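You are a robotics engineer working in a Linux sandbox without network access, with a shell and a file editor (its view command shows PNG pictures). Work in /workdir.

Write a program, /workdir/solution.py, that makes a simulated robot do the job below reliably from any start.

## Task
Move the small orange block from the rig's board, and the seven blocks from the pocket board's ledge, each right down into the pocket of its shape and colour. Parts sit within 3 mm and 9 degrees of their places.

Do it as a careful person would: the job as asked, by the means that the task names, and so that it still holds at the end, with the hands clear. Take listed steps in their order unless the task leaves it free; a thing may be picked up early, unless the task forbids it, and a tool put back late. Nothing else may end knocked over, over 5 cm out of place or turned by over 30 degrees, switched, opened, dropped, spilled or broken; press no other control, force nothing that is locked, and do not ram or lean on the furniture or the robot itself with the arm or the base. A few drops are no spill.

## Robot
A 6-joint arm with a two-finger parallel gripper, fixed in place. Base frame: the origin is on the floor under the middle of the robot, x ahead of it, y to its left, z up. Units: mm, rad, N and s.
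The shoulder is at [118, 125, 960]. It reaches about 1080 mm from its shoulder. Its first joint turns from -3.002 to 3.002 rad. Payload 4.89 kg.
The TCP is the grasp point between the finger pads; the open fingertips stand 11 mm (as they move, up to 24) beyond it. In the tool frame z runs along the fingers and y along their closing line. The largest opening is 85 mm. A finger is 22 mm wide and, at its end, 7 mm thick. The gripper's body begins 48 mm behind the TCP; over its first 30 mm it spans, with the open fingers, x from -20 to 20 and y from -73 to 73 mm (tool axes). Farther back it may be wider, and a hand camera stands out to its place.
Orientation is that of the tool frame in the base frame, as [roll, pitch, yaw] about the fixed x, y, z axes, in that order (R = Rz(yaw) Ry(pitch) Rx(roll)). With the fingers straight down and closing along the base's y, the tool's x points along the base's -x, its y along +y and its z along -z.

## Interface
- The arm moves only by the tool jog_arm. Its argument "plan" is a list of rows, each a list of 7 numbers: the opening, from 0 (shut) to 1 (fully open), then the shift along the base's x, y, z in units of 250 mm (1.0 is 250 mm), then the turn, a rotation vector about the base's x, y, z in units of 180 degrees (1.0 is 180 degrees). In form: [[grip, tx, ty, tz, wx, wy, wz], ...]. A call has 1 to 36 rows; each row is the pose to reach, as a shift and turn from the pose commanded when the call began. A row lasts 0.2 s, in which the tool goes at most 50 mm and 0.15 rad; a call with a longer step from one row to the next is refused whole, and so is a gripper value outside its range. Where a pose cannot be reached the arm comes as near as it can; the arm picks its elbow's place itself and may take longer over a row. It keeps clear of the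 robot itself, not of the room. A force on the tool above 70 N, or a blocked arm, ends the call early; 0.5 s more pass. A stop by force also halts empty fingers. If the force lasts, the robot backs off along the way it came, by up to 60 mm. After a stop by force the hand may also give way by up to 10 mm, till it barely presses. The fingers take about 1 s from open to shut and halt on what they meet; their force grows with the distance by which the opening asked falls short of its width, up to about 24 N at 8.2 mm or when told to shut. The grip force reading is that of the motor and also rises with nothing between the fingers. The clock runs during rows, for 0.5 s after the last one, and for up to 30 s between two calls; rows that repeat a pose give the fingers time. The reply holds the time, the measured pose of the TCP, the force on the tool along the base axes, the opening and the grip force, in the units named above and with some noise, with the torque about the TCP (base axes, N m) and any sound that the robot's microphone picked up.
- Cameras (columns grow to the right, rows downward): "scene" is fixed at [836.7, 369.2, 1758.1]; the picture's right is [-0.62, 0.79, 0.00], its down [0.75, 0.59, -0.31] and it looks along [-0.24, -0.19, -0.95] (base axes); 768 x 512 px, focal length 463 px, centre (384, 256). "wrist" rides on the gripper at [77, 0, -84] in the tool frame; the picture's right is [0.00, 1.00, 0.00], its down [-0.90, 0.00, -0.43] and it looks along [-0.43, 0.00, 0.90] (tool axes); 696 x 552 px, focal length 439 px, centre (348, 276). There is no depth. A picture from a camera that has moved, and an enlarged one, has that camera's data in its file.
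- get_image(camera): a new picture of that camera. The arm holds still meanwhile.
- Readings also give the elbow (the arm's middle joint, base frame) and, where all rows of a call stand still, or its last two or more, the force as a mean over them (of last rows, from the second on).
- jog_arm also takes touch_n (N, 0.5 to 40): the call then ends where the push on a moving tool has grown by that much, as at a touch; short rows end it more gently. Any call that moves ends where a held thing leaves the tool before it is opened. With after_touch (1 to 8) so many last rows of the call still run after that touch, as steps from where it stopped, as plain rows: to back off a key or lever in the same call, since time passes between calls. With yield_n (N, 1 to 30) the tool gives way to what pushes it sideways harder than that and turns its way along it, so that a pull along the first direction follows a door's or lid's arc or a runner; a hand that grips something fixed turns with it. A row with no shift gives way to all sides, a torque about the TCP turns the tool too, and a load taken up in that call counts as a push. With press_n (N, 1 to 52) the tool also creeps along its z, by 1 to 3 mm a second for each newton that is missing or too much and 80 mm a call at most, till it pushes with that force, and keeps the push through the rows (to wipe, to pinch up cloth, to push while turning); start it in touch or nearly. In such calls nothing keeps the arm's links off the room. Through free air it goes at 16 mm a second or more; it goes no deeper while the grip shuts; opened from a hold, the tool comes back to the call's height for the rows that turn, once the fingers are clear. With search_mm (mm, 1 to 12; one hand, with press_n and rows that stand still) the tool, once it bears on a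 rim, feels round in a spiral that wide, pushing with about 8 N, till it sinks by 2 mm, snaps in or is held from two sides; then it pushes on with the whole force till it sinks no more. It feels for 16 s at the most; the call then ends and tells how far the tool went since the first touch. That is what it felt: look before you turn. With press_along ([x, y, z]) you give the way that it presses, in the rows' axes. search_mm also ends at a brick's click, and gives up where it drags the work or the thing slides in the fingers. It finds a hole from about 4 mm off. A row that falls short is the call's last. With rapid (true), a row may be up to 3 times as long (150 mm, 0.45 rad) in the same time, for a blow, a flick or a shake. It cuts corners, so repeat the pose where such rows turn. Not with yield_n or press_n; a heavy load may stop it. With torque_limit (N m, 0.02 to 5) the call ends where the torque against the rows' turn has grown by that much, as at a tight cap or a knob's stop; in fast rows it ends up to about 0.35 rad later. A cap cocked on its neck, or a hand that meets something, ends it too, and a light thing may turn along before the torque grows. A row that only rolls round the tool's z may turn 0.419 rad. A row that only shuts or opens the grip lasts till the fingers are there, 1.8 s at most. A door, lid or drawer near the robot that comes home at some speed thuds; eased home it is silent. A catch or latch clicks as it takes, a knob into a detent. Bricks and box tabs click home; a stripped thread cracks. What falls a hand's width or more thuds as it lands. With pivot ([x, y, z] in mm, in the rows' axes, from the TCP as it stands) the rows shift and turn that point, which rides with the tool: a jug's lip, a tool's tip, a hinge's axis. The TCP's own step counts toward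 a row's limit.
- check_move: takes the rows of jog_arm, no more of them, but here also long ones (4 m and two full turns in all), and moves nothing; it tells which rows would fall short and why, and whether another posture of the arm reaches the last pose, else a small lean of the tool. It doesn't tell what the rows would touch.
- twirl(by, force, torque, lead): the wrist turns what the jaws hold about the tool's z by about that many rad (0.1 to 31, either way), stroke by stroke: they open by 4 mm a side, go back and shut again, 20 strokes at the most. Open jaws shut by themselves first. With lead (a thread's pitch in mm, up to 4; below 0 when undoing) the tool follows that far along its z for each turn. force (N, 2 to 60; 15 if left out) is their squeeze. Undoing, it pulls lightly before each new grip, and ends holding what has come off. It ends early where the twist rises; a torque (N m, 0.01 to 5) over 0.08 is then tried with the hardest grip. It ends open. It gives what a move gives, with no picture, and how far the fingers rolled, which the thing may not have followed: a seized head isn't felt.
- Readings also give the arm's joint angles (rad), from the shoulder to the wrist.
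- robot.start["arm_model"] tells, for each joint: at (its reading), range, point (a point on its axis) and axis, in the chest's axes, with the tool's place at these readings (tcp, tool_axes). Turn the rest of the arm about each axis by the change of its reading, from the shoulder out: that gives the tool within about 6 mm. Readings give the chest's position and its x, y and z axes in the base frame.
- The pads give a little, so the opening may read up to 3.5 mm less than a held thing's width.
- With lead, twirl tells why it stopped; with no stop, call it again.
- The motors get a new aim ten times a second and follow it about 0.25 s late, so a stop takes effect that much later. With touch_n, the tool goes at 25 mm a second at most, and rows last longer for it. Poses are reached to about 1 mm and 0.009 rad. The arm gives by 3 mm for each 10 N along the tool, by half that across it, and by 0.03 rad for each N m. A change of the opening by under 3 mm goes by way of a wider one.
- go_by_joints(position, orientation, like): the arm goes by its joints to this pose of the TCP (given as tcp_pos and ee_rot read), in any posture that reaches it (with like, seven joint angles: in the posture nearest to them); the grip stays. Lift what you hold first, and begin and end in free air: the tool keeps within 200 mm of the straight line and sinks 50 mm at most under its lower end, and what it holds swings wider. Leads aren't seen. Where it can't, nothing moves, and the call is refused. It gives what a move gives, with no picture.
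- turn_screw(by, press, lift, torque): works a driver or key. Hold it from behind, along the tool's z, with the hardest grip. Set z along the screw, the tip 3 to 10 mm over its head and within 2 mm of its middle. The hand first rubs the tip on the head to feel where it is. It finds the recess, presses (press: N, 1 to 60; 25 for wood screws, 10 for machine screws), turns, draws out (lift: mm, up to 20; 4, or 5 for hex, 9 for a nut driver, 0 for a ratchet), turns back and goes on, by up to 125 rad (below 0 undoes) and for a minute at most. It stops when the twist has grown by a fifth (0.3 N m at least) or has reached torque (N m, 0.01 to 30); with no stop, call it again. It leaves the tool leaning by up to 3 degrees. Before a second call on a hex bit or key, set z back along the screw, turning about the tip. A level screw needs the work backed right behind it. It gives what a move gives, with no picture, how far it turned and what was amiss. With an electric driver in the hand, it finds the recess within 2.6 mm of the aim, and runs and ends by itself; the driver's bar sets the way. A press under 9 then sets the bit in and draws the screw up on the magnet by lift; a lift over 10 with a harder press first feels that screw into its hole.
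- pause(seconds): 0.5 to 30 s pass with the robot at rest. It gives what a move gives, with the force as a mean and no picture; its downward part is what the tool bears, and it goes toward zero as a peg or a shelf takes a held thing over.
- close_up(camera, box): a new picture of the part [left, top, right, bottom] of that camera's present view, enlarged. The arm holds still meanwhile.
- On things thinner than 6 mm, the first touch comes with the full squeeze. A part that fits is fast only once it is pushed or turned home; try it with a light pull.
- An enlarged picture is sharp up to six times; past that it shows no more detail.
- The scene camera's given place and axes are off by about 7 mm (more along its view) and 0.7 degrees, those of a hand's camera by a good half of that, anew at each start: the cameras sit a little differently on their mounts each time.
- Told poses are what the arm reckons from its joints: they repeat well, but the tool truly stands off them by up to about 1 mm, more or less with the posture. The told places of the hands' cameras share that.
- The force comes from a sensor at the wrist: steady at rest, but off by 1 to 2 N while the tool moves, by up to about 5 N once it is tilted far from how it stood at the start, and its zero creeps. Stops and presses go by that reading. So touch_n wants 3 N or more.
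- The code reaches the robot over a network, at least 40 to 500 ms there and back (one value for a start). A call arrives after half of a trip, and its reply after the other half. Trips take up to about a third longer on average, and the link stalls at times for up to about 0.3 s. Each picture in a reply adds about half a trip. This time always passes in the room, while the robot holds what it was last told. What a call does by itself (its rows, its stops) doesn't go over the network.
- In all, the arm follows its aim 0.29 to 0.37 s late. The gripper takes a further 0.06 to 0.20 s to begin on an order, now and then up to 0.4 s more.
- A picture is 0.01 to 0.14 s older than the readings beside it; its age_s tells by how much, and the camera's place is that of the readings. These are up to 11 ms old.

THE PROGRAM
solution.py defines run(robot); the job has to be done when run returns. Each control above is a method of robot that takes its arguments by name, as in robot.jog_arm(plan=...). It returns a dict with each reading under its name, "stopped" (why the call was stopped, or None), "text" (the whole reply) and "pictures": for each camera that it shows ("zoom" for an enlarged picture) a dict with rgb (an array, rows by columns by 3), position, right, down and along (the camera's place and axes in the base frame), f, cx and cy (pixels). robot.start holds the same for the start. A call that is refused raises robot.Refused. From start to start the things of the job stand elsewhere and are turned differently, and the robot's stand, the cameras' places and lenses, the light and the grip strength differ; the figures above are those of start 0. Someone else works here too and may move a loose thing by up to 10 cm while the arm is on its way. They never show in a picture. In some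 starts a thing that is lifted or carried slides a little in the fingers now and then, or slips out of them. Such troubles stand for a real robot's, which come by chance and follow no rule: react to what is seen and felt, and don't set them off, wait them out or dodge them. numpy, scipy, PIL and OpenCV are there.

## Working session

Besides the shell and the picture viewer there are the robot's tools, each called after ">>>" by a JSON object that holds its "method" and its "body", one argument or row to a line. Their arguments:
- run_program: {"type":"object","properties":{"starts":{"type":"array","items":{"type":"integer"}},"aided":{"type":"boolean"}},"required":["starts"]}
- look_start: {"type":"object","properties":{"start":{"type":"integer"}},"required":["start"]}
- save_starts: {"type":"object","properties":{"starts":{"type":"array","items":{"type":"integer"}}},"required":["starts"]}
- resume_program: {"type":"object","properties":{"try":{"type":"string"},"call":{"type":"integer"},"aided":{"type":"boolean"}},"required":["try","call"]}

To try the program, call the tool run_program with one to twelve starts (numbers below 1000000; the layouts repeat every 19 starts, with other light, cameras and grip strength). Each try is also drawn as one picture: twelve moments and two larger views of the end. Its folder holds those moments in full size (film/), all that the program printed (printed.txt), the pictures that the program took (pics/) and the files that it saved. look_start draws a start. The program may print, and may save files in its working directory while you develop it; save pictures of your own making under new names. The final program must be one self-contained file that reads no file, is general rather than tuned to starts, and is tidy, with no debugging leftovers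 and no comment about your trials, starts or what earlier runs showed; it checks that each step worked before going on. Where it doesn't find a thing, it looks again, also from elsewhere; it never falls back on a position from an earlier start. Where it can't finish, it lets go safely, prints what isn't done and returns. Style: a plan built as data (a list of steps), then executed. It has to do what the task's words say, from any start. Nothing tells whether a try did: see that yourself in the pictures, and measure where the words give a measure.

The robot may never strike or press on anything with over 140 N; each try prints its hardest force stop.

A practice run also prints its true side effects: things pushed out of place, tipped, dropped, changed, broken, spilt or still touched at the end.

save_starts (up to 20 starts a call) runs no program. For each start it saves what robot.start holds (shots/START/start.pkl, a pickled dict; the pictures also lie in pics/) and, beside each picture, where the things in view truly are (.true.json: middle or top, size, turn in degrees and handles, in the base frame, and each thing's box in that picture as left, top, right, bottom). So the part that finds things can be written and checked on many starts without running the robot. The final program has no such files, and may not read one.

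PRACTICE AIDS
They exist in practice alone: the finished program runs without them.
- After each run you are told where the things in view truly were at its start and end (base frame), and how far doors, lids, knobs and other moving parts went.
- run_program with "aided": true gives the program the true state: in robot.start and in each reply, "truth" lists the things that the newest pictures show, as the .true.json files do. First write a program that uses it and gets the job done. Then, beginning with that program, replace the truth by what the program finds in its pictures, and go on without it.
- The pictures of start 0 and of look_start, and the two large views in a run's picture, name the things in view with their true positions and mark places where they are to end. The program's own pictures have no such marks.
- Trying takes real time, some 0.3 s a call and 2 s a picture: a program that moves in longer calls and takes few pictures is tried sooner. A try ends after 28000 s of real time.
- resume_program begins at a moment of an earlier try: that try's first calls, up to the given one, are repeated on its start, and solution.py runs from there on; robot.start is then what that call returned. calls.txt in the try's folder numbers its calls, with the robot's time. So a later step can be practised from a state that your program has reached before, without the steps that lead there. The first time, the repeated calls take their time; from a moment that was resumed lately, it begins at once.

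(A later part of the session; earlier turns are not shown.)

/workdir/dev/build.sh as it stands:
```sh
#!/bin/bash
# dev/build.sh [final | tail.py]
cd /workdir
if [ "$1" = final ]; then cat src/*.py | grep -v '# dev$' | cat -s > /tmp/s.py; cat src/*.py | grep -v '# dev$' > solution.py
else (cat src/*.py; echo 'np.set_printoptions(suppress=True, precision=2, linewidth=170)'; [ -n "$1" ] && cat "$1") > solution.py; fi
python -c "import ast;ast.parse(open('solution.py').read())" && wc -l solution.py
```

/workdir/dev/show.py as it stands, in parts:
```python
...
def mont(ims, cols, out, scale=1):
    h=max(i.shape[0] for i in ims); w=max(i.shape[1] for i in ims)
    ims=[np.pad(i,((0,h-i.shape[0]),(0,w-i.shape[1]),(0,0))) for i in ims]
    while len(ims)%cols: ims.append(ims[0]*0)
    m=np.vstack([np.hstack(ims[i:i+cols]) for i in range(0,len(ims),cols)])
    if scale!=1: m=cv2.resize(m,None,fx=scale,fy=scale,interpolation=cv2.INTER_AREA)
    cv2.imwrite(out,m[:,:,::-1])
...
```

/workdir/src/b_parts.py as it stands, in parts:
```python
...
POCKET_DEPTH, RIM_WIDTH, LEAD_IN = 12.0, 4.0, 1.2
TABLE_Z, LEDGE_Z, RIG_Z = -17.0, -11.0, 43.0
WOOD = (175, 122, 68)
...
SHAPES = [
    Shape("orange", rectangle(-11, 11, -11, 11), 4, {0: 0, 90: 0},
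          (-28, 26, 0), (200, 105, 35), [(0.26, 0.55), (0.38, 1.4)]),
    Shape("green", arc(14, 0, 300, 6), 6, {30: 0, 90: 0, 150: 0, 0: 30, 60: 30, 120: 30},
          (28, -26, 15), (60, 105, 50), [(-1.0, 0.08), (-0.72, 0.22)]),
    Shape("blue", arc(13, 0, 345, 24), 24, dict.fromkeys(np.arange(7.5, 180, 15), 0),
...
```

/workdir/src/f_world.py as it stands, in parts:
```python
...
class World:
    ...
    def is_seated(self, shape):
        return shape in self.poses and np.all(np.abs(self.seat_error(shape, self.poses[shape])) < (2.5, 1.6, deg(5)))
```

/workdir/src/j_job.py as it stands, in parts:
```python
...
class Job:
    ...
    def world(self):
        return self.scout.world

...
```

View /workdir/runs/008_start1/film.png

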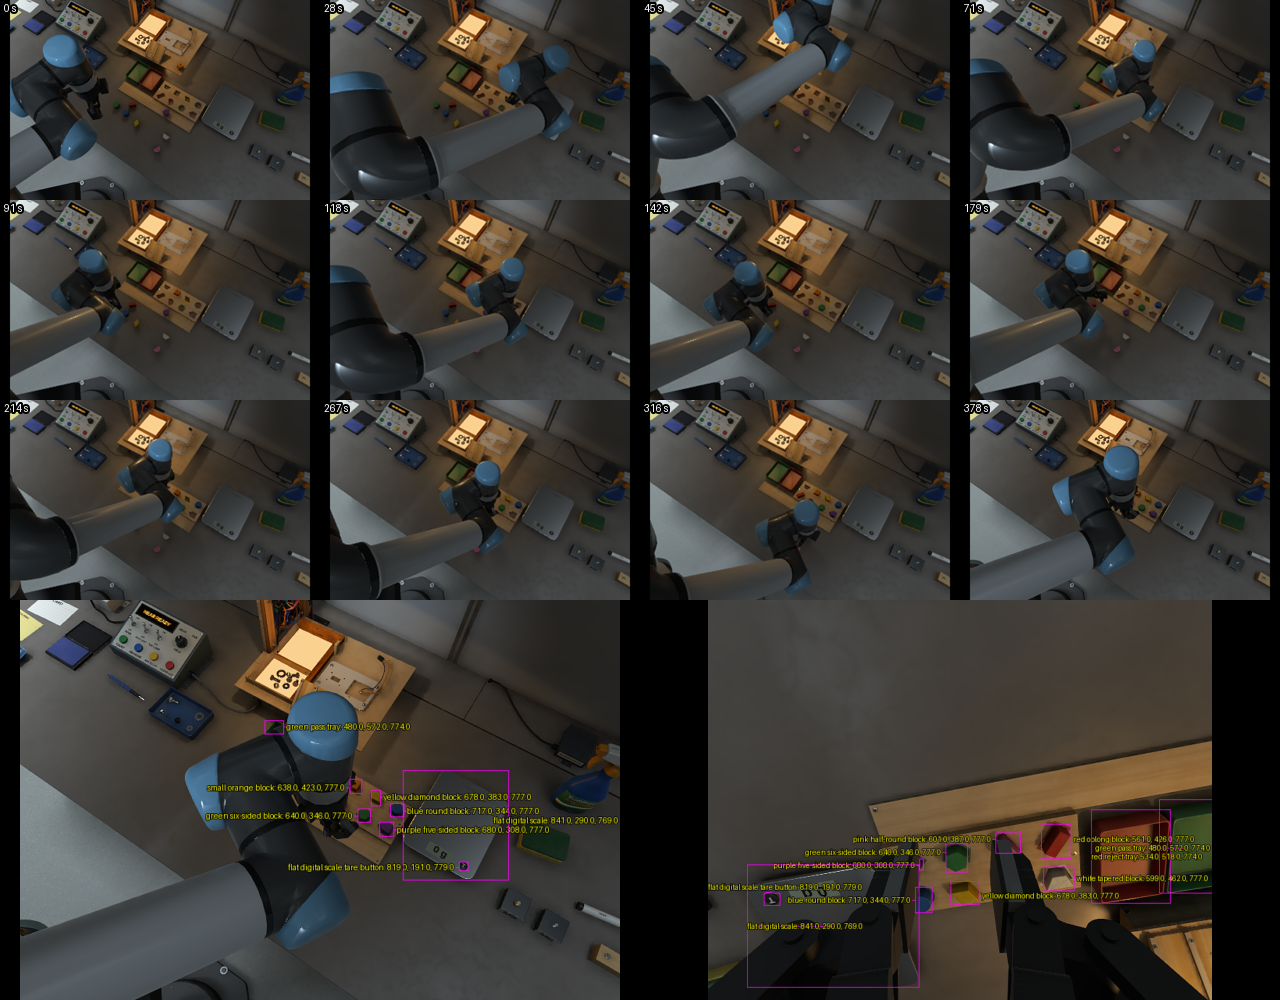

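```bash
cd /workdir; ls runs/008_start1; du -sh runs/008_start1; df -h . | tail -1; head -5 runs/008_start1/calls.txt | cut -c1-250
sed -i 's/TABLE_Z, LEDGE_Z, RIG_Z = -17.0, -11.0, 43.0/TABLE_Z, LEDGE_Z, RIG_Z = -16.0, -10.0, 44.0/' src/b_parts.py
cat > dev/tail.py <<'E'

import builtins, time, traceback
_log = open('log.txt', 'w')
def print(*a, **k):
    builtins.print(*a, file=_log, flush=True)
_run = run
_Job = Job
JOBS = []
def Job(robot):
    JOBS.append(_Job(robot)); return JOBS[-1]
def run(robot):
    t0 = time.time()
    try:
        _run(robot)
    except Exception:
        print(traceback.format_exc()); builtins.print(traceback.format_exc()[-600:])
    job = JOBS[-1]
    print('RESULT seated', sum(bool(job.world.is_seated(s)) for s in SHAPES), f'real {time.time() - t0:.0f}s cpu {time.process_time():.0f}')
    builtins.print('seated', sum(bool(job.world.is_seated(s)) for s in SHAPES))
E
dev/build.sh dev/tail.py
```

```text
calls.txt
film
film.png
pics
printed.txt
solution.py
37M	runs/008_start1
/dev/vda        252G  2.1G   80G   3% /
1 7.0 s jog_arm
2 10.4 s jog_arm
3 10.7 s get_image
4 13.8 s jog_arm
5 14.1 s get_image
1470 solution.py
```

>>> {"method": "run_program", "body": {
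  "starts": [5,8,17,18,13,2],
  "aided": true
}}

```text
start 5: the program ran to its end; ended at 492 s after 349 calls; force stops 0; side effects: none; picture: runs/009_start5/film.png
truly, at the start (base frame, mm): small orange block middle [790.0, 595.0, 833.0], turned -130.0 degrees; green six-sided block middle [462.0, 483.0, 773.0], turned -115.0 degrees; blue round block middle [590.0, 477.0, 773.0], turned -106.0 degrees; red oblong block middle [551.0, 381.0, 773.0], turned 46.0 degrees; yellow diamond block middle [600.0, 362.0, 773.0], turned -9.0 degrees; purple five-sided block middle [682.0, 383.0, 770.0], turned 108.0 degrees; white tapered block middle [746.0, 378.0, 779.0], turned 40.0 degrees; pink half-round block middle [746.0, 310.0, 770.0], turned 136.0 degrees
truly, at the end (base frame, mm): small orange block middle [779.0, 493.0, 777.0], turned -135.0 degrees; green six-sided block middle [782.0, 417.0, 777.0], turned -149.0 degrees; blue round block middle [859.0, 414.0, 777.0], turned -118.0 degrees; red oblong block middle [703.0, 496.0, 777.0], turned 11.0 degrees; yellow diamond block middle [819.0, 454.0, 777.0], turned -74.0 degrees; purple five-sided block middle [820.0, 378.0, 777.0], turned 45.0 degrees; white tapered block middle [740.0, 533.0, 777.0], turned 135.0 degrees; pink half-round block middle [742.0, 457.0, 777.0], turned -104.0 degrees; red reject tray middle [676.0, 588.0, 774.0], turned -45.0 degrees; flat digital scale tare button middle [961.0, 261.0, 779.0], slid to -0.0 (shut 0.0, open 2.0); green pass tray middle [622.0, 643.0, 774.0], turned -45.0 degrees; flat digital scale middle [983.0, 361.0, 769.0], turned -45.0 degrees
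truly, parts that move: flat digital scale tare button slides from 0 (shut) to 2 (open) mm: -0 at the start, -0 to -0 on the way, -0 at the end
seated 8

start 8: the program ran to its end; ended at 618 s after 337 calls; force stops 0; side effects: none; picture: runs/009_start8/film.png
truly, at the start (base frame, mm): small orange block middle [773.0, 559.0, 833.0], turned 104.0 degrees; green six-sided block middle [470.0, 335.0, 773.0], turned 131.0 degrees; blue round block middle [531.0, 446.0, 779.0], turned -50.0 degrees; red oblong block middle [485.0, 402.0, 773.0], turned -74.0 degrees; yellow diamond block middle [558.0, 267.0, 773.0], turned -159.0 degrees; purple five-sided block middle [646.0, 349.0, 779.0], turned 95.0 degrees; white tapered block middle [685.0, 238.0, 771.0], turned 127.0 degrees; pink half-round block middle [746.0, 146.0, 773.0], turned -16.0 degrees; flat digital scale tare button middle [890.0, 191.0, 779.0], slid to -0.0 (shut 0.0, open 2.0)
truly, at the end (base frame, mm): small orange block middle [709.0, 423.0, 777.0], turned 135.0 degrees; green six-sided block middle [711.0, 347.0, 777.0], turned 150.0 degrees; blue round block middle [788.0, 345.0, 777.0], turned -63.0 degrees; red oblong block middle [632.0, 426.0, 777.0], turned 10.0 degrees; yellow diamond block middle [748.0, 384.0, 777.0], turned -75.0 degrees; purple five-sided block middle [750.0, 308.0, 777.0], turned 45.0 degrees; white tapered block middle [668.0, 464.0, 777.0], turned 135.0 degrees; pink half-round block middle [672.0, 386.0, 777.0], turned -105.0 degrees; red reject tray middle [605.0, 518.0, 774.0], turned -45.0 degrees; flat digital scale tare button middle [890.0, 191.0, 779.0], slid to -0.0 (shut 0.0, open 2.0); green pass tray middle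 [551.0, 572.0, 774.0], turned -45.0 degrees; flat digital scale middle [912.0, 290.0, 769.0], turned -45.0 degrees
truly, parts that move: flat digital scale tare button slides from 0 (shut) to 2 (open) mm: -0 at the start, -0 to -0 on the way, -0 at the end; glass cleaner bottle trigger turns from 0 (shut) to 20 (open) degrees: -0 at the start, -0 to -0 on the way, -0 at the end
seated 8

start 17: the program ran to its end; ended at 609 s after 457 calls; force stops 0; side effects: none; picture: runs/009_start17/film.png
truly, at the start (base frame, mm): small orange block middle [742.0, 725.0, 833.0], turned 95.0 degrees; green six-sided block middle [468.0, 631.0, 779.0], turned 16.0 degrees; blue round block middle [508.0, 460.0, 773.0], turned 95.0 degrees; red oblong block middle [452.0, 543.0, 773.0], turned 6.0 degrees; yellow diamond block middle [589.0, 503.0, 779.0], turned 101.0 degrees; purple five-sided block middle [584.0, 402.0, 773.0], turned -78.0 degrees; white tapered block middle [682.0, 418.0, 779.0], turned 71.0 degrees; pink half-round block middle [713.0, 268.0, 773.0], turned -4.0 degrees; flat digital scale tare button middle [890.0, 332.0, 779.0], slid to -0.0 (shut 0.0, open 2.0); brass hex nut middle [969.0, 234.0, 785.0], turned -43.0 degrees; M8 thread gauge middle [969.0, 234.0, 777.0], turned -43.0 degrees
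truly, at the end (base frame, mm): small orange block middle [709.0, 565.0, 777.0], turned 45.0 degrees; green six-sided block middle [712.0, 488.0, 777.0], turned -30.0 degrees; blue round block middle [787.0, 485.0, 777.0], turned 86.0 degrees; red oblong block middle [632.0, 567.0, 777.0], turned 10.0 degrees; yellow diamond block middle [748.0, 524.0, 777.0], turned 106.0 degrees; purple five-sided block middle [751.0, 449.0, 777.0], turned 45.0 degrees; white tapered block middle [668.0, 604.0, 777.0], turned 135.0 degrees; pink half-round block middle [672.0, 528.0, 777.0], turned -105.0 degrees; red reject tray middle [605.0, 659.0, 774.0], turned -45.0 degrees; flat digital scale tare button middle [890.0, 332.0, 779.0], slid to -0.0 (shut 0.0, open 2.0); green pass tray middle [551.0, 714.0, 774.0], turned -45.0 degrees; flat digital scale middle [912.0, 432.0, 769.0], turned -45.0 degrees
truly, parts that move: flat digital scale tare button slides from 0 (shut) to 2 (open) mm: -0 at the start, -0 to -0 on the way, -0 at the end
seated 7

start 18: the program ran to its end; ended at 666 s after 382 calls; force stops 0; side effects: none; picture: runs/009_start18/film.png
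truly, at the start (base frame, mm): small orange block middle [772.0, 589.0, 833.0], turned -15.0 degrees; green six-sided block middle [446.0, 485.0, 773.0], turned -100.0 degrees; blue round block middle [576.0, 496.0, 779.0], turned 156.0 degrees; red oblong block middle [508.0, 410.0, 773.0], turned -66.0 degrees; yellow diamond block middle [662.0, 328.0, 770.0], turned -179.0 degrees; purple five-sided block middle [644.0, 260.0, 773.0], turned -16.0 degrees; white tapered block middle [602.0, 308.0, 773.0], turned 54.0 degrees; pink half-round block middle [792.0, 240.0, 773.0], turned 8.0 degrees; undersize washer middle [383.0, 705.0, 765.0], turned -45.0 degrees
truly, at the end (base frame, mm): 
truly, parts that move: flat digital scale tare button slides from 0 (shut) to 2 (open) mm: -0 at the start, -0 to -0 on the way, -0 at the end
seated 7

start 13: the program ran to its end; ended at 340 s after 243 calls; force stops 0; side effects: none; picture: runs/009_start13/film.png
truly, at the start (base frame, mm): small orange block middle [664.0, 572.0, 833.0], turned 165.0 degrees; green six-sided block middle [398.0, 349.0, 773.0], turned 105.0 degrees; blue round block middle [475.0, 410.0, 779.0], turned -46.0 degrees; red oblong block middle [462.0, 318.0, 773.0], turned 23.0 degrees; yellow diamond block middle [517.0, 288.0, 773.0], turned 99.0 degrees; purple five-sided block middle [581.0, 240.0, 773.0], turned -128.0 degrees; white tapered block middle [580.0, 173.0, 773.0], turned -100.0 degrees; pink half-round block middle [662.0, 262.0, 779.0], turned 146.0 degrees; flat digital scale tare button middle [855.0, 155.0, 779.0], slid to -0.0 (shut 0.0, open 2.0)
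truly, at the end (base frame, mm): small orange block middle [674.0, 388.0, 777.0], turned 135.0 degrees; green six-sided block middle [676.0, 311.0, 777.0], turned 149.0 degrees; blue round block middle [753.0, 308.0, 777.0], turned -68.0 degrees; red oblong block middle [597.0, 390.0, 777.0], turned 11.0 degrees; yellow diamond block middle [713.0, 347.0, 777.0], turned 105.0 degrees; purple five-sided block middle [715.0, 273.0, 777.0], turned 45.0 degrees; white tapered block middle [634.0, 427.0, 777.0], turned 135.0 degrees; pink half-round block middle [636.0, 351.0, 777.0], turned -104.0 degrees; red reject tray middle [570.0, 482.0, 774.0], turned -45.0 degrees; flat digital scale tare button middle [855.0, 155.0, 779.0], slid to -0.0 (shut 0.0, open 2.0); green pass tray middle [515.0, 537.0, 774.0], turned -45.0 degrees; flat digital scale middle [877.0, 255.0, 769.0], turned -45.0 degrees
truly, parts that move: flat digital scale tare button slides from 0 (shut) to 2 (open) mm: -0 at the start, -0 to -0 on the way, -0 at the end
seated 8

start 2: the program ran to its end; ended at 336 s after 237 calls; force stops 0; side effects: none; picture: runs/009_start2/film.png
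truly, at the start (base frame, mm): small orange block middle [672.0, 578.0, 833.0], turned 51.0 degrees; green six-sided block middle [265.0, 428.0, 773.0], turned -118.0 degrees; blue round block middle [413.0, 503.0, 779.0], turned -57.0 degrees; red oblong block middle [468.0, 397.0, 777.0], turned 5.0 degrees; yellow diamond block middle [411.0, 362.0, 773.0], turned -92.0 degrees; purple five-sided block middle [500.0, 358.0, 773.0], turned 18.0 degrees; white tapered block middle [550.0, 274.0, 773.0], turned -160.0 degrees; pink half-round block middle [615.0, 258.0, 776.0], turned -112.0 degrees; flat digital scale tare button middle [784.0, 226.0, 779.0], slid to -0.0 (shut 0.0, open 2.0); brass hex nut middle [863.0, 127.0, 785.0], turned -43.0 degrees; M8 thread gauge middle [863.0, 127.0, 777.0], turned -43.0 degrees; flat digital scale middle [806.0, 325.0, 769.0], turned -45.0 degrees; M6 thread gauge middle [919.0, 71.0, 777.0], turned -46.0 degrees
truly, at the end (base frame, mm): small orange block middle [603.0, 458.0, 777.0], turned 46.0 degrees; green six-sided block middle [605.0, 381.0, 777.0], turned -150.0 degrees; blue round block middle [682.0, 379.0, 777.0], turned -85.0 degrees; red oblong block middle [526.0, 461.0, 777.0], turned 11.0 degrees; yellow diamond block middle [642.0, 419.0, 777.0], turned -75.0 degrees; purple five-sided block middle [644.0, 343.0, 777.0], turned 46.0 degrees; white tapered block middle [550.0, 274.0, 773.0], turned -160.0 degrees; pink half-round block middle [565.0, 421.0, 777.0], turned -105.0 degrees; red reject tray middle [499.0, 553.0, 774.0], turned -45.0 degrees; flat digital scale tare button middle [784.0, 226.0, 779.0], slid to -0.0 (shut 0.0, open 2.0); green pass tray middle [445.0, 607.0, 774.0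], turned -45.0 degrees; flat digital scale middle [806.0, 325.0, 769.0], turned -45.0 degrees
truly, parts that move: flat digital scale tare button slides from 0 (shut) to 2 (open) mm: -0 at the start, -0 to -0 on the way, -0 at the end
seated 7
```

```bash
cd /workdir; cat > dev/sum.sh <<'E'
#!/bin/bash
for d in "$@"; do echo "== $d"; grep -E "^(The |could not|RESULT|Traceback|Not )|stop:" $d/log.txt | grep -v "changed by as much" | cut -c1-190 | uniq -c; done
E
chmod +x dev/sum.sh; dev/sum.sh runs/009*
```

```text
== runs/009_start13
      1 The white block: it sits badly between the fingers.
      1 RESULT seated 8 real 435s cpu 26
== runs/009_start17
      1 The orange block: it would not go down.
      1 could not seat the white block: it was not found
      1 RESULT seated 7 real 792s cpu 58
== runs/009_start18
      1 could not seat the white block: the hand can't get at it
      1 RESULT seated 7 real 769s cpu 50
== runs/009_start2
      1 The green block: it would not go down.
      1 could not seat the white block: the hand can't get at it
      1 RESULT seated 7 real 432s cpu 28
== runs/009_start5
      1 The white block: it can't be made out between the fingers.
      1 RESULT seated 8 real 620s cpu 48
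== runs/009_start8
      1 RESULT seated 8 real 706s cpu 45
```

```bash
cd /workdir; grep -B14 -A12 "sits badly" runs/009_start13/log.txt; echo ======; grep -B32 -A12 "would not go" runs/009_start17/log.txt; echo =====; grep -E "white" runs/009_start17/log.txt
```

```text
      rims 73 [ 0.09  0.11 -0.01] 0.07
      down False off [-0.44  0.13  0.  ] end [-0.37  0.64 -1.05] [-0.9, -0.3, 3.7]
      sight purple [ 0.07 -0.28  0.19 -0.68 -0.65 -0.06] score 0.87 share 0.93
      seat [ 0.28 -0.2   0.02]
done: seat the purple block
   fit white [  57.6 -191.9   -2.5] tilt 1 score 0.94 share 0.86 
   move white w 18.0 cost 6 pitch -0 -> 0 open 36 28 t=267
      sight white [ 0.2   0.02 -0.01 -0.65 -0.79  0.25] score 0.96 share 0.93
      grip 18.0 18.0 31.2 [-0.4, 0.2, 0.7] [ 0.27 -0.01 -0.34]
      sight white [-0.4  -0.15 -0.34 -0.47 -1.11  0.87] score 0.58 share 0.80
      sight white [ 0.42  0.05  0.32 -0.1  -0.57 -0.66] score 0.52 share 0.83
      rims 74 [-0.04 -0.02 -0.  ] 0.06
      stop: stopped in row 8: the force on the tool changed by as much as was asked; the commanded pose now lies on the row's line, as far along as the tool got 18.0 None
      down True off [0.91 0.11 0.  ] end [ 0.39  0.19 10.74] [-1.1, -0.5, 1.2]
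The white block: it sits badly between the fingers.
   fit white [-83.9  27.2   0.5] tilt 3 score 0.49 share 0.81 
done: seat the white block
   fit pink [ 53.  -70.5   3.5] tilt 1 score 1.39 share 0.92 
   move pink w 20.0 cost 6 pitch -1 -> 0 open 38 30 t=310
      sight pink [-0.09  0.1  -0.03  0.33 -0.34 -0.19] score 1.16 share 0.93
      grip 20.2 20.0 26.4 [-0.6, -0.2, 0.9] [0.19 0.33 0.4 ]
      sight pink [ 0.1   0.13  0.15 -0.11 -0.6   0.43] score 1.17 share 0.83
      sight pink [-0.05 -0.36 -0.12  0.01  0.   -0.38] score 1.25 share 0.86
      rims 95 [-0.3  -0.21 -0.  ] 0.09
      down False off [0.25 0.43 0.  ] end [ 0.23  0.86 -0.18] [-1.3, -0.9, 5.3]
      sight pink [ 0.01  0.19 -0.18  0.39 -0.4  -0.52] score 1.18 share 0.93
      seat [0.19 0.18 0.01]
======
done: find the pocket board
   cal 6 [5.07 0.43 2.01 1.  ] [710.64 527.32 777.38] -44.93220142708641 0.1545141495095896
done: measure the pocket board
done: look over the table
   rig 0.900072455406189 [-32.01  90.63  44.  ] [-31.01  90.66  44.  ]
done: find the rig
   fit white [-95.2 202.2  55. ] tilt 84 score 0.36 share 0.42 NO
   fit white [-162.4  239.6   61.2] tilt 79 score 1.15 share 0.46 NO
   fit orange [-117.6  162.6   57.4] tilt 0 score 1.56 share 0.89 
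   move orange w 22.0 cost 36 pitch -35 -> -35 open 40 32 t=44
      sight orange [-0.14  0.1  -0.01 -0.05  0.3  -0.09] score 1.42 share 0.93
      grip 22.0 22.0 30.1 [0.8, 0.0, -0.6] [ 0.37 -0.25  0.42]
      sight orange [-0.07  0.15 -0.04  0.14  0.49  0.2 ] score 0.55 share 0.57
      sight orange [-0.05  0.18  0.    0.14  0.22 -0.1 ] score 0.63 share 0.56
      rims 191 [ 0.09  0.17 -0.06] 0.2
      stop: stopped in row 14: the force on the tool changed by as much as was asked; the commanded pose now lies on the row's line, as far along as the tool got 22.0 None
      down True off [-0.41  0.29  0.  ] end [ 0.4  -0.01  3.01] [1.7, 0.0, -0.4]
      sight orange [-0.03  0.07 -0.04  0.04  0.36  0.21] score 0.66 share 0.56
      rims 190 [-0.23  0.37  0.17] 0.25
      stop: stopped in row 14: the force on the tool changed by as much as was asked; the commanded pose now lies on the row's line, as far along as the tool got 22.0 None
      down True off [-0.37 -0.09  0.  ] end [-0.34  0.05  3.15] [2.0, 0.3, -0.2]
      sight orange [0.03 0.03 0.02 0.07 0.19 0.06] score 0.65 share 0.56
      rims 191 [-0.25  0.29  0.18] 0.24
      stop: stopped in row 13: the force on the tool changed by as much as was asked; the commanded pose now lies on the row's line, as far along as the tool got 22.0 None
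      down True off [ 0.13 -0.16  0.  ] end [0.04 0.02 2.97] [1.0, 0.3, -0.4]
      sight orange [-0.   -0.12  0.01 -0.06 -0.08 -0.38] score 0.63 share 0.54
      sight orange [ 2.79  0.01  1.09 -0.21  0.64 -0.57] score 1.08 share 0.92
      sight orange [-0.09 -0.26 -0.11 -0.19  0.08 -0.27] score 1.11 share 0.91
      rims 191 [-0.25 -0.13  0.18] 0.23
      stop: stopped in row 9: the force on the tool changed by as much as was asked; the commanded pose now lies on the row's line, as far along as the tool got 22.0 None
      down True off [0.41 0.71 0.  ] end [-0.39  0.59 11.99] [2.0, 0.5, -1.4]
The orange block: it would not go down.
   fit orange [-28.5  24.7   5.6] tilt 52 score 1.34 share 0.91 
   move orange w 22.0 cost 9 pitch -32 -> 20 open 40 38 t=109
      sight orange [ 0.48  0.22 -0.08 -0.08 -0.52 -0.12] score 0.99 share 0.81
      grip 22.0 22.0 29.3 [0.9, 0.4, -1.1] [ 0.73 -0.45  0.56]
      sight orange [ 0.24  0.16  0.17  0.07 -0.42 -0.22] score 0.79 share 0.87
      sight orange [-0.13  0.19 -0.12  0.08 -0.08 -0.01] score 0.90 share 0.89
      down False off [-0.2   0.37  0.  ] end [ 0.53 -0.07  0.26] [-0.3, -1.0, 3.2]
   fit purple [  -1.2 -177.4   -2.8] tilt 1 score 1.24 share 0.80 
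   fit white [  46.  -215.8   -1.4] tilt 25 score -0.05 share 0.11 NO
   fit orange [  40.1 -170.1   -2.4] tilt 1 score 1.01 share 0.85 
   move orange w 22.0 cost 6 pitch 0 -> 0 open 40 32 t=142
      sight orange [-0.17  0.04 -0.04 -0.11  0.04 -0.06] score 1.07 share 0.93
=====
   fit white [-95.2 202.2  55. ] tilt 84 score 0.36 share 0.42 NO
   fit white [-162.4  239.6   61.2] tilt 79 score 1.15 share 0.46 NO
   fit white [  46.  -215.8   -1.4] tilt 25 score -0.05 share 0.11 NO
   fit white [ -78.6 -251.8    2.4] tilt 8 score 0.06 share 0.09 NO
   fit white [-165.5 -129.3   -3.4] tilt 44 score 0.07 share 0.35 NO
   fit white [-225.1 -122.8   -9.3] tilt 41 score 0.01 share 0.35 NO
   fit white [ -41.8 -147.   -11.8] tilt 21 score -0.11 share 0.16 NO
   fit white [ 26.2 -97.9  -1.9] tilt 47 score 0.01 share 0.33 NO
   fit white [  10.3 -250.2  -29.7] tilt 86 score -0.05 share 0.07 NO
   fit white [ 56.7 -96.1   3.8] tilt 1 score 1.02 share 0.84 
   move white w 18.0 cost 6 pitch -1 -> 0 open 36 28 t=364
      sight white [ 0.07  0.17 -0.04 -0.34 -0.31 -0.01] score 0.90 share 0.93
      sight white [ 0.31  0.08  0.29  0.03  0.66 -0.12] score 0.55 share 0.79
      sight white [-0.15 -0.13 -0.01  0.11  0.48 -0.42] score 0.52 share 0.79
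      sight white [ 0.02  0.4  -0.47  1.27 -0.61  0.04] score 0.28 share 0.84
   fit white [-84.3  26.3   1.5] tilt 3 score 0.39 share 0.80 NO
   fit white [-84.3  26.3   1.5] tilt 3 score 0.39 share 0.80 NO
   fit white [219.  -24.    8.4] tilt 89 score 0.67 share 0.53 NO
   fit white [ 251.1 -125.8  -60.9] tilt 4 score -0.15 share 0.00 NO
   fit white [219.  -24.    8.4] tilt 89 score 0.67 share 0.53 NO
   fit white [-262.4  -87.8  -23. ] tilt 89 score -0.02 share 0.80 NO
   fit white [-262.4  -87.8  -23. ] tilt 89 score -0.02 share 0.80 NO
   fit white [-193.8 -128.5   11.1] tilt 37 score -0.00 share 0.34 NO
   fit white [-193.8 -128.5   11.1] tilt 37 score -0.00 share 0.34 NO
   fit white [-306.5 -170.3  -18.9] tilt 30 score -0.23 share 0.06 NO
   fit white [-306.5 -170.3  -18.9] tilt 30 score -0.23 share 0.06 NO
   fit white [ 129.6 -287.3  -14.7] tilt 11 score -0.15 share 0.06 NO
   fit white [ 121.8 -242.4  -13.7] tilt 67 score -0.23 share 0.06 NO
   fit white [ 121.8 -242.4  -13.7] tilt 67 score -0.23 share 0.06 NO
   fit white [152.  -64.    4.9] tilt 80 score -0.17 share 0.19 NO
   fit white [ 161.9 -157.8  -23.5] tilt 4 score 0.03 share 0.10 NO
   fit white [152.  -64.    4.9] tilt 80 score -0.17 share 0.19 NO
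   fit white [ -79.9 -215.2  -28.1] tilt 80 score -0.23 share 0.07 NO
   fit white [ -79.9 -215.2  -28.1] tilt 80 score -0.23 share 0.07 NO
   fit white [ 107.6 -123.5   53.1] tilt 64 score 0.18 share 0.25 NO
   fit white [ 170.1 -110.8  -18.9] tilt 27 score -0.23 share 0.06 NO
   fit white [ 170.1 -110.8  -18.9] tilt 27 score -0.23 share 0.06 NO
   fit white [-280.8 -252.6  -30.8] tilt 81 score -0.23 share 0.07 NO
   fit white [-280.8 -252.6  -30.8] tilt 81 score -0.23 share 0.07 NO
   fit white [-312.4  -81.   -27.2] tilt 26 score -0.23 share 0.07 NO
   fit white [-350.1  -10.3   -7.8] tilt 46 score -0.24 share 0.03 NO
   fit white [-312.4  -81.   -27.2] tilt 26 score -0.23 share 0.07 NO
   fit white [277.8 -14.8   1.6] tilt 62 score 0.82 share 0.38 NO
   fit white [ 303.  -113.    -1.6] tilt 41 score 0.02 share 0.05 NO
   fit white [277.8 -14.8   1.6] tilt 62 score 0.82 share 0.38 NO
   fit white [-83.8  26.2   1.9] tilt 4 score 0.21 share 0.72 NO
   fit white [-83.8  26.2   1.9] tilt 4 score 0.21 share 0.72 NO
   fit white [36.8 56.1 16.4] tilt 18 score -0.01 share 0.34 NO
   fit white [90.7 66.2 -9.7] tilt 24 score -0.03 share 0.40 NO
   fit white [36.8 56.1 16.4] tilt 18 score -0.01 share 0.34 NO
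   fit white [-204.1 -167.9  -16.2] tilt 20 score -0.25 share 0.11 NO
   fit white [-191.5 -188.5   -8.8] tilt 86 score -0.22 share 0.14 NO
   fit white [-204.1 -167.9  -16.2] tilt 20 score -0.25 share 0.11 NO
   fit white [-297.3 -342.2   -3.8] tilt 12 score -0.08 share 0.33 NO
   fit white [-297.3 -342.2   -3.8] tilt 12 score -0.08 share 0.33 NO
could not seat the white block: it was not found
   fit white [ 189.3 -238.4  -25.6] tilt 10 score -0.09 share 0.05 NO
   fit white [ 207.9 -200.9  -13.5] tilt 73 score -0.21 share 0.18 NO
```

```bash
cd /workdir; grep -B26 -A12 "would not go" runs/009_start2/log.txt; echo; grep white runs/009_start2/log.txt; echo ====; grep -E "white|move" runs/009_start18/log.txt; echo ====; grep -B7 -A10 "made out" runs/009_start5/log.txt
```

```text
      rims 181 [-0.36  0.15  0.  ] 0.12
      down False off [-0.22  0.39  0.  ] end [0.46 0.07 0.03] [-1.0, 0.0, 4.2]
      sight orange [-0.01 -0.29 -0.01 -0.59 -0.31 -0.43] score 0.99 share 0.91
      seat [0.29 0.01 0.01]
done: seat the orange block
   fit green [-245.2 -233.9   -2.3] tilt 1 score 1.37 share 0.91 
   move green w 24.2 cost 6 pitch -1 -> 0 open 42 34 t=80
      sight green [-0.05 -0.2  -0.01 -0.08 -0.28  0.23] score 1.29 share 0.93
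      grip 24.4 24.2 24.1 [0.0, -0.1, 0.6] [ 0.42 -0.08  0.12]
      sight green [ 0.74  0.43  0.59  0.04 -1.24  0.71] score 0.91 share 0.58
      sight green [ 0.56 -0.02  0.43  0.09 -0.44 -0.78] score 0.85 share 0.57
      rims 138 [-0.41  0.18 -0.01] 0.15
      stop: stopped in row 6: the force on the tool changed by as much as was asked; the commanded pose now lies on the row's line, as far along as the tool got 23.9 None
      down True off [0.52 0.3  0.  ] end [ 0.48  0.3  14.12] [-0.5, 0.4, 0.1]
      sight green [ 0.22 -0.04  0.28  0.25 -0.25 -0.38] score 0.86 share 0.68
      rims 139 [-0.38  0.07 -0.01] 0.12
      stop: stopped in row 13: the force on the tool changed by as much as was asked; the commanded pose now lies on the row's line, as far along as the tool got 23.9 None
      down True off [0.14 0.5  0.  ] end [-0.24  0.1   3.36] [-0.1, -0.1, 1.2]
      sight green [-0.    0.18  0.17  0.03  0.16  0.34] score 0.92 share 0.56
      rims 137 [-0.26  0.39 -0.01] 0.13
      stop: stopped in row 13: the force on the tool changed by as much as was asked; the commanded pose now lies on the row's line, as far along as the tool got 23.9 None
      down True off [-0.07 -0.67  0.  ] end [-0.93 -0.33  3.31] [-0.7, 0.2, 0.9]
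      sight green [-0.1   0.03  0.14  0.2  -0.14 -0.43] score 0.93 share 0.70
      rims 137 [-0.19  0.19 -0.  ] 0.13
      stop: stopped in row 14: the force on the tool changed by as much as was asked; the commanded pose now lies on the row's line, as far along as the tool got 23.9 None
      down True off [-0.35 -0.22  0.  ] end [-0.65  0.12  2.96] [-0.7, 0.0, 1.2]
The green block: it would not go down.
   fit green [ 28.2 -26.4   1.6] tilt 2 score 1.00 share 0.91 
done: seat the green block
   fit red [-177.3  -34.1   43.4] tilt 65 score 1.36 share 0.30 NO
   fit white [-132.1 -118.4    3.6] tilt 16 score -0.06 share 0.31 NO
   fit blue [-193.9  -76.2    3.2] tilt 1 score 1.16 share 0.91 
   move blue w 25.8 cost 6 pitch -1 -> 0 open 44 36 t=150
      sight blue [-0.14  0.16 -0.07  0.11 -0.15  0.08] score 1.09 share 0.92
      grip 26.0 25.8 24.3 [-0.6, -0.1, 0.6] [ 0.27 -0.03 -0.62]
      sight blue [-0.36 -0.24 -0.1  -0.08 -0.4   0.01] score 1.16 share 0.86
      sight blue [-0.01 -0.22  0.04  0.    0.09  0.03] score 1.18 share 0.87
      rims 114 [-0.26  0.22 -0.  ] 0.11
      down False off [-1.24 -0.15  0.  ] end [0.41 0.22 0.14] [-1.3, -0.2, 4.1]

   fit white [-112.3  198.    53.2] tilt 51 score 1.00 share 0.61 
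   fit white [-132.1 -118.4    3.6] tilt 16 score -0.06 share 0.31 NO
   fit white [ -60.8 -173.2   40.8] tilt 13 score 0.14 share 0.16 NO
   fit white [ -74.2 -172.1  -11.7] tilt 16 score -0.18 share 0.28 NO
   fit white [  36.8 -120.5   -1.1] tilt 36 score -0.02 share 0.41 NO
   fit white [-116.5  198.    59.9] tilt 74 score 0.91 share 0.32 NO
   fit white [-149.9  278.4   39.6] tilt 59 score 0.62 share 0.67 
could not seat the white block: the hand can't get at it
   fit white [  64.6 -141.    -2.3] tilt 0 score 1.12 share 0.79 
====
   fit white [-133.5  183.3   57.1] tilt 66 score 0.85 share 0.42 NO
   fit white [-104.3  200.8   49.9] tilt 72 score 0.39 share 0.46 NO
   move orange w 22.0 cost 18 pitch -10 -> -10 open 40 32 t=55
   move green w 24.2 cost 6 pitch -0 -> 0 open 42 34 t=98
   move blue w 25.8 cost 6 pitch -1 -> 0 open 44 36 t=137
   move red w 14.0 cost 6 pitch -0 -> 0 open 32 24 t=179
   fit white [ -21.9 -180.6   -3.2] tilt 1 score 1.14 share 0.75 
   move yellow w 27.0 cost 8 pitch -3 -> -3 open 45 43 t=232
   fit white [ 179.1 -185.3  -10.1] tilt 32 score -0.12 share 0.40 NO
   move yellow w 27.0 cost 0 pitch -3 -> -3 open 45 43 t=271
   fit white [ 141.9 -232.8   -3.5] tilt 26 score 0.02 share 0.34 NO
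   move yellow w 19.4 cost 32 pitch -25 -> 62 open 24 35 t=310
   fit white [ 145.  -236.7   -6.1] tilt 25 score -0.02 share 0.25 NO
   move yellow w 19.4 cost 6 pitch -1 -> 0 open 37 29 t=358
   fit white [ -21.8 -180.6   -2.9] tilt 1 score 1.00 share 0.79 
   move purple w 22.0 cost 6 pitch -1 -> 0 open 40 32 t=400
   fit white [ -21.7 -180.4   -3.2] tilt 1 score 1.04 share 0.87 
   move white w 18.0 cost 6 pitch -0 -> 0 open 36 28 t=455
      sight white [-0.03 -0.17 -0.04 -0.47 -0.45 -0.92] score 0.96 share 0.88
      sight white [-0.07  0.01 -0.14 -0.24  1.12 -0.13] score 0.69 share 0.82
      sight white [-0.18 -0.34 -0.14 -0.1  -0.35 -0.65] score 0.52 share 0.77
      sight white [ 0.06  0.17  0.45  0.23 -0.69  0.35] score 0.24 share 0.89
   fit white [-83.7  25.2   2.2] tilt 3 score 0.38 share 0.83 NO
   fit white [-83.7  25.2   2.2] tilt 3 score 0.38 share 0.83 NO
   fit white [247.2 -80.3 -18.4] tilt 69 score -0.24 share 0.26 NO
   fit white [235.2 -28.1  12.5] tilt 32 score 0.72 share 0.40 NO
   fit white [247.2 -80.3 -18.4] tilt 69 score -0.24 share 0.26 NO
   fit white [162.  -21.9   4. ] tilt 55 score 0.55 share 0.43 NO
   fit white [153.3 -49.4  14. ] tilt 56 score -0.07 share 0.36 NO
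   fit white [162.  -21.9   4. ] tilt 55 score 0.55 share 0.43 NO
   fit white [ 208.6 -275.7   -8.1] tilt 20 score -0.18 share 0.22 NO
   fit white [ 193.5 -214.8  -33. ] tilt 29 score -0.17 share 0.19 NO
   fit white [ 208.6 -275.7   -8.1] tilt 20 score -0.18 share 0.22 NO
   fit white [ 183.4 -316.4 -112.4] tilt 55 score 0.03 share 0.76 NO
   fit white [ 183.4 -316.4 -112.4] tilt 55 score 0.03 share 0.76 NO
   fit white [-208.7 -118.5   -7. ] tilt 32 score -0.03 share 0.48 NO
   fit white [-208.7 -118.5   -7. ] tilt 32 score -0.03 share 0.48 NO
   fit white [ 109.1 -146.1  -19.7] tilt 83 score -0.24 share 0.24 NO
   fit white [ 161.2 -137.9   -1. ] tilt 40 score -0.19 share 0.24 NO
   fit white [ 109.1 -146.1  -19.7] tilt 83 score -0.24 share 0.24 NO
   fit white [283.6   1.2 -32.2] tilt 68 score 0.24 share 0.59 NO
   fit white [195.4  -5.   -2.9] tilt 63 score 0.64 share 0.50 NO
   fit white [283.6   1.2 -32.2] tilt 68 score 0.24 share 0.59 NO
   fit white [166.4 -16.4  -9.9] tilt 90 score 0.89 share 0.91 
could not seat the white block: the hand can't get at it
   fit white [166.2 -19.1  -1.8] tilt 55 score 0.25 share 0.43 NO
   fit white [200.6  -4.5 -12.6] tilt 62 score 0.65 share 0.60 
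   move pink w 20.0 cost 6 pitch -1 -> 0 open 38 30 t=625
====
   fit white [ 29.9 -78.5   2.8] tilt 1 score 0.98 share 0.84 
   move white w 18.0 cost 6 pitch -0 -> 0 open 36 28 t=294
      sight white [ 0.12  0.05 -0.13 -0.26 -0.18 -0.2 ] score 0.87 share 0.92
      grip 18.2 18.0 35.1 [0.6, -0.3, 1.5] [ 0.03 -0.14  0.03]
      sight white [-0.43  0.33 -0.41 -0.15  0.88  0.86] score 0.47 share 0.66
      sight white [-0.02  0.1  -0.09  0.02 -0.29 -1.3 ] score 0.36 share 0.82
      sight white [ 0.7  -0.08 -1.37 -0.17 -2.09 -0.08] score 0.37 share 0.79
The white block: it can't be made out between the fingers.
   fit white [-83.7  27.1   0.8] tilt 3 score 0.29 share 0.87 NO
   fit white [ 2.4 36.  10.5] tilt 53 score 0.03 share 0.50 NO
   fit white [-83.7  27.1   0.8] tilt 3 score 0.29 share 0.87 NO
   fit white [199.4 -12.2 -10. ] tilt 75 score 0.32 share 0.50 NO
   fit white [ 240.5 -133.6  -50.1] tilt 13 score -0.18 share 0.00 NO
   fit white [199.4 -12.2 -10. ] tilt 75 score 0.32 share 0.50 NO
   fit white [-246.8 -121.7   -3.6] tilt 42 score -0.08 share 0.28 NO
   fit white [-321.2 -109.4  -22.7] tilt 30 score -0.23 share 0.05 NO
   fit white [-246.8 -121.7   -3.6] tilt 42 score -0.08 share 0.28 NO
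   fit white [269.1 -44.7   0.2] tilt 41 score -0.08 share 0.38 NO
```

```bash
cd /workdir; python - <<'E'
import sys,glob,cv2,json,numpy as np
sys.path.insert(0,'dev'); from show import mont
ims=[]
for run,(t0,t1) in (('009_start5',(294,330)),('009_start17',(364,400)),('009_start18',(455,492))):
    calls=[l.split() for l in open(f'runs/{run}/calls.txt')]
    pics=[c for c in calls if c[3] in('get_image','close_up')]
    files=sorted(glob.glob(f'runs/{run}/pics/*.png')); 
    print(len(pics),len(files),files[:4])
    off=len(files)-len(pics)
    ims+=[cv2.imread(files[i+off])[:,:,::-1] for i,c in enumerate(pics) if t0<float(c[1])<t1 and c[3]=='close_up'][:5]
mont([np.clip(255*(i/255.)**.7,0,255).astype(np.uint8) for i in ims],5,'dev/v.png',.45)
E
```

```text
147 149 ['runs/009_start5/pics/000_scene.png', 'runs/009_start5/pics/000_wrist.png', 'runs/009_start5/pics/004_wrist.png', 'runs/009_start5/pics/006_wrist.png']
197 199 ['runs/009_start17/pics/000_scene.png', 'runs/009_start17/pics/000_wrist.png', 'runs/009_start17/pics/004_wrist.png', 'runs/009_start17/pics/006_wrist.png']
156 158 ['runs/009_start18/pics/000_scene.png', 'runs/009_start18/pics/000_wrist.png', 'runs/009_start18/pics/004_wrist.png', 'runs/009_start18/pics/007_wrist.png']
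```

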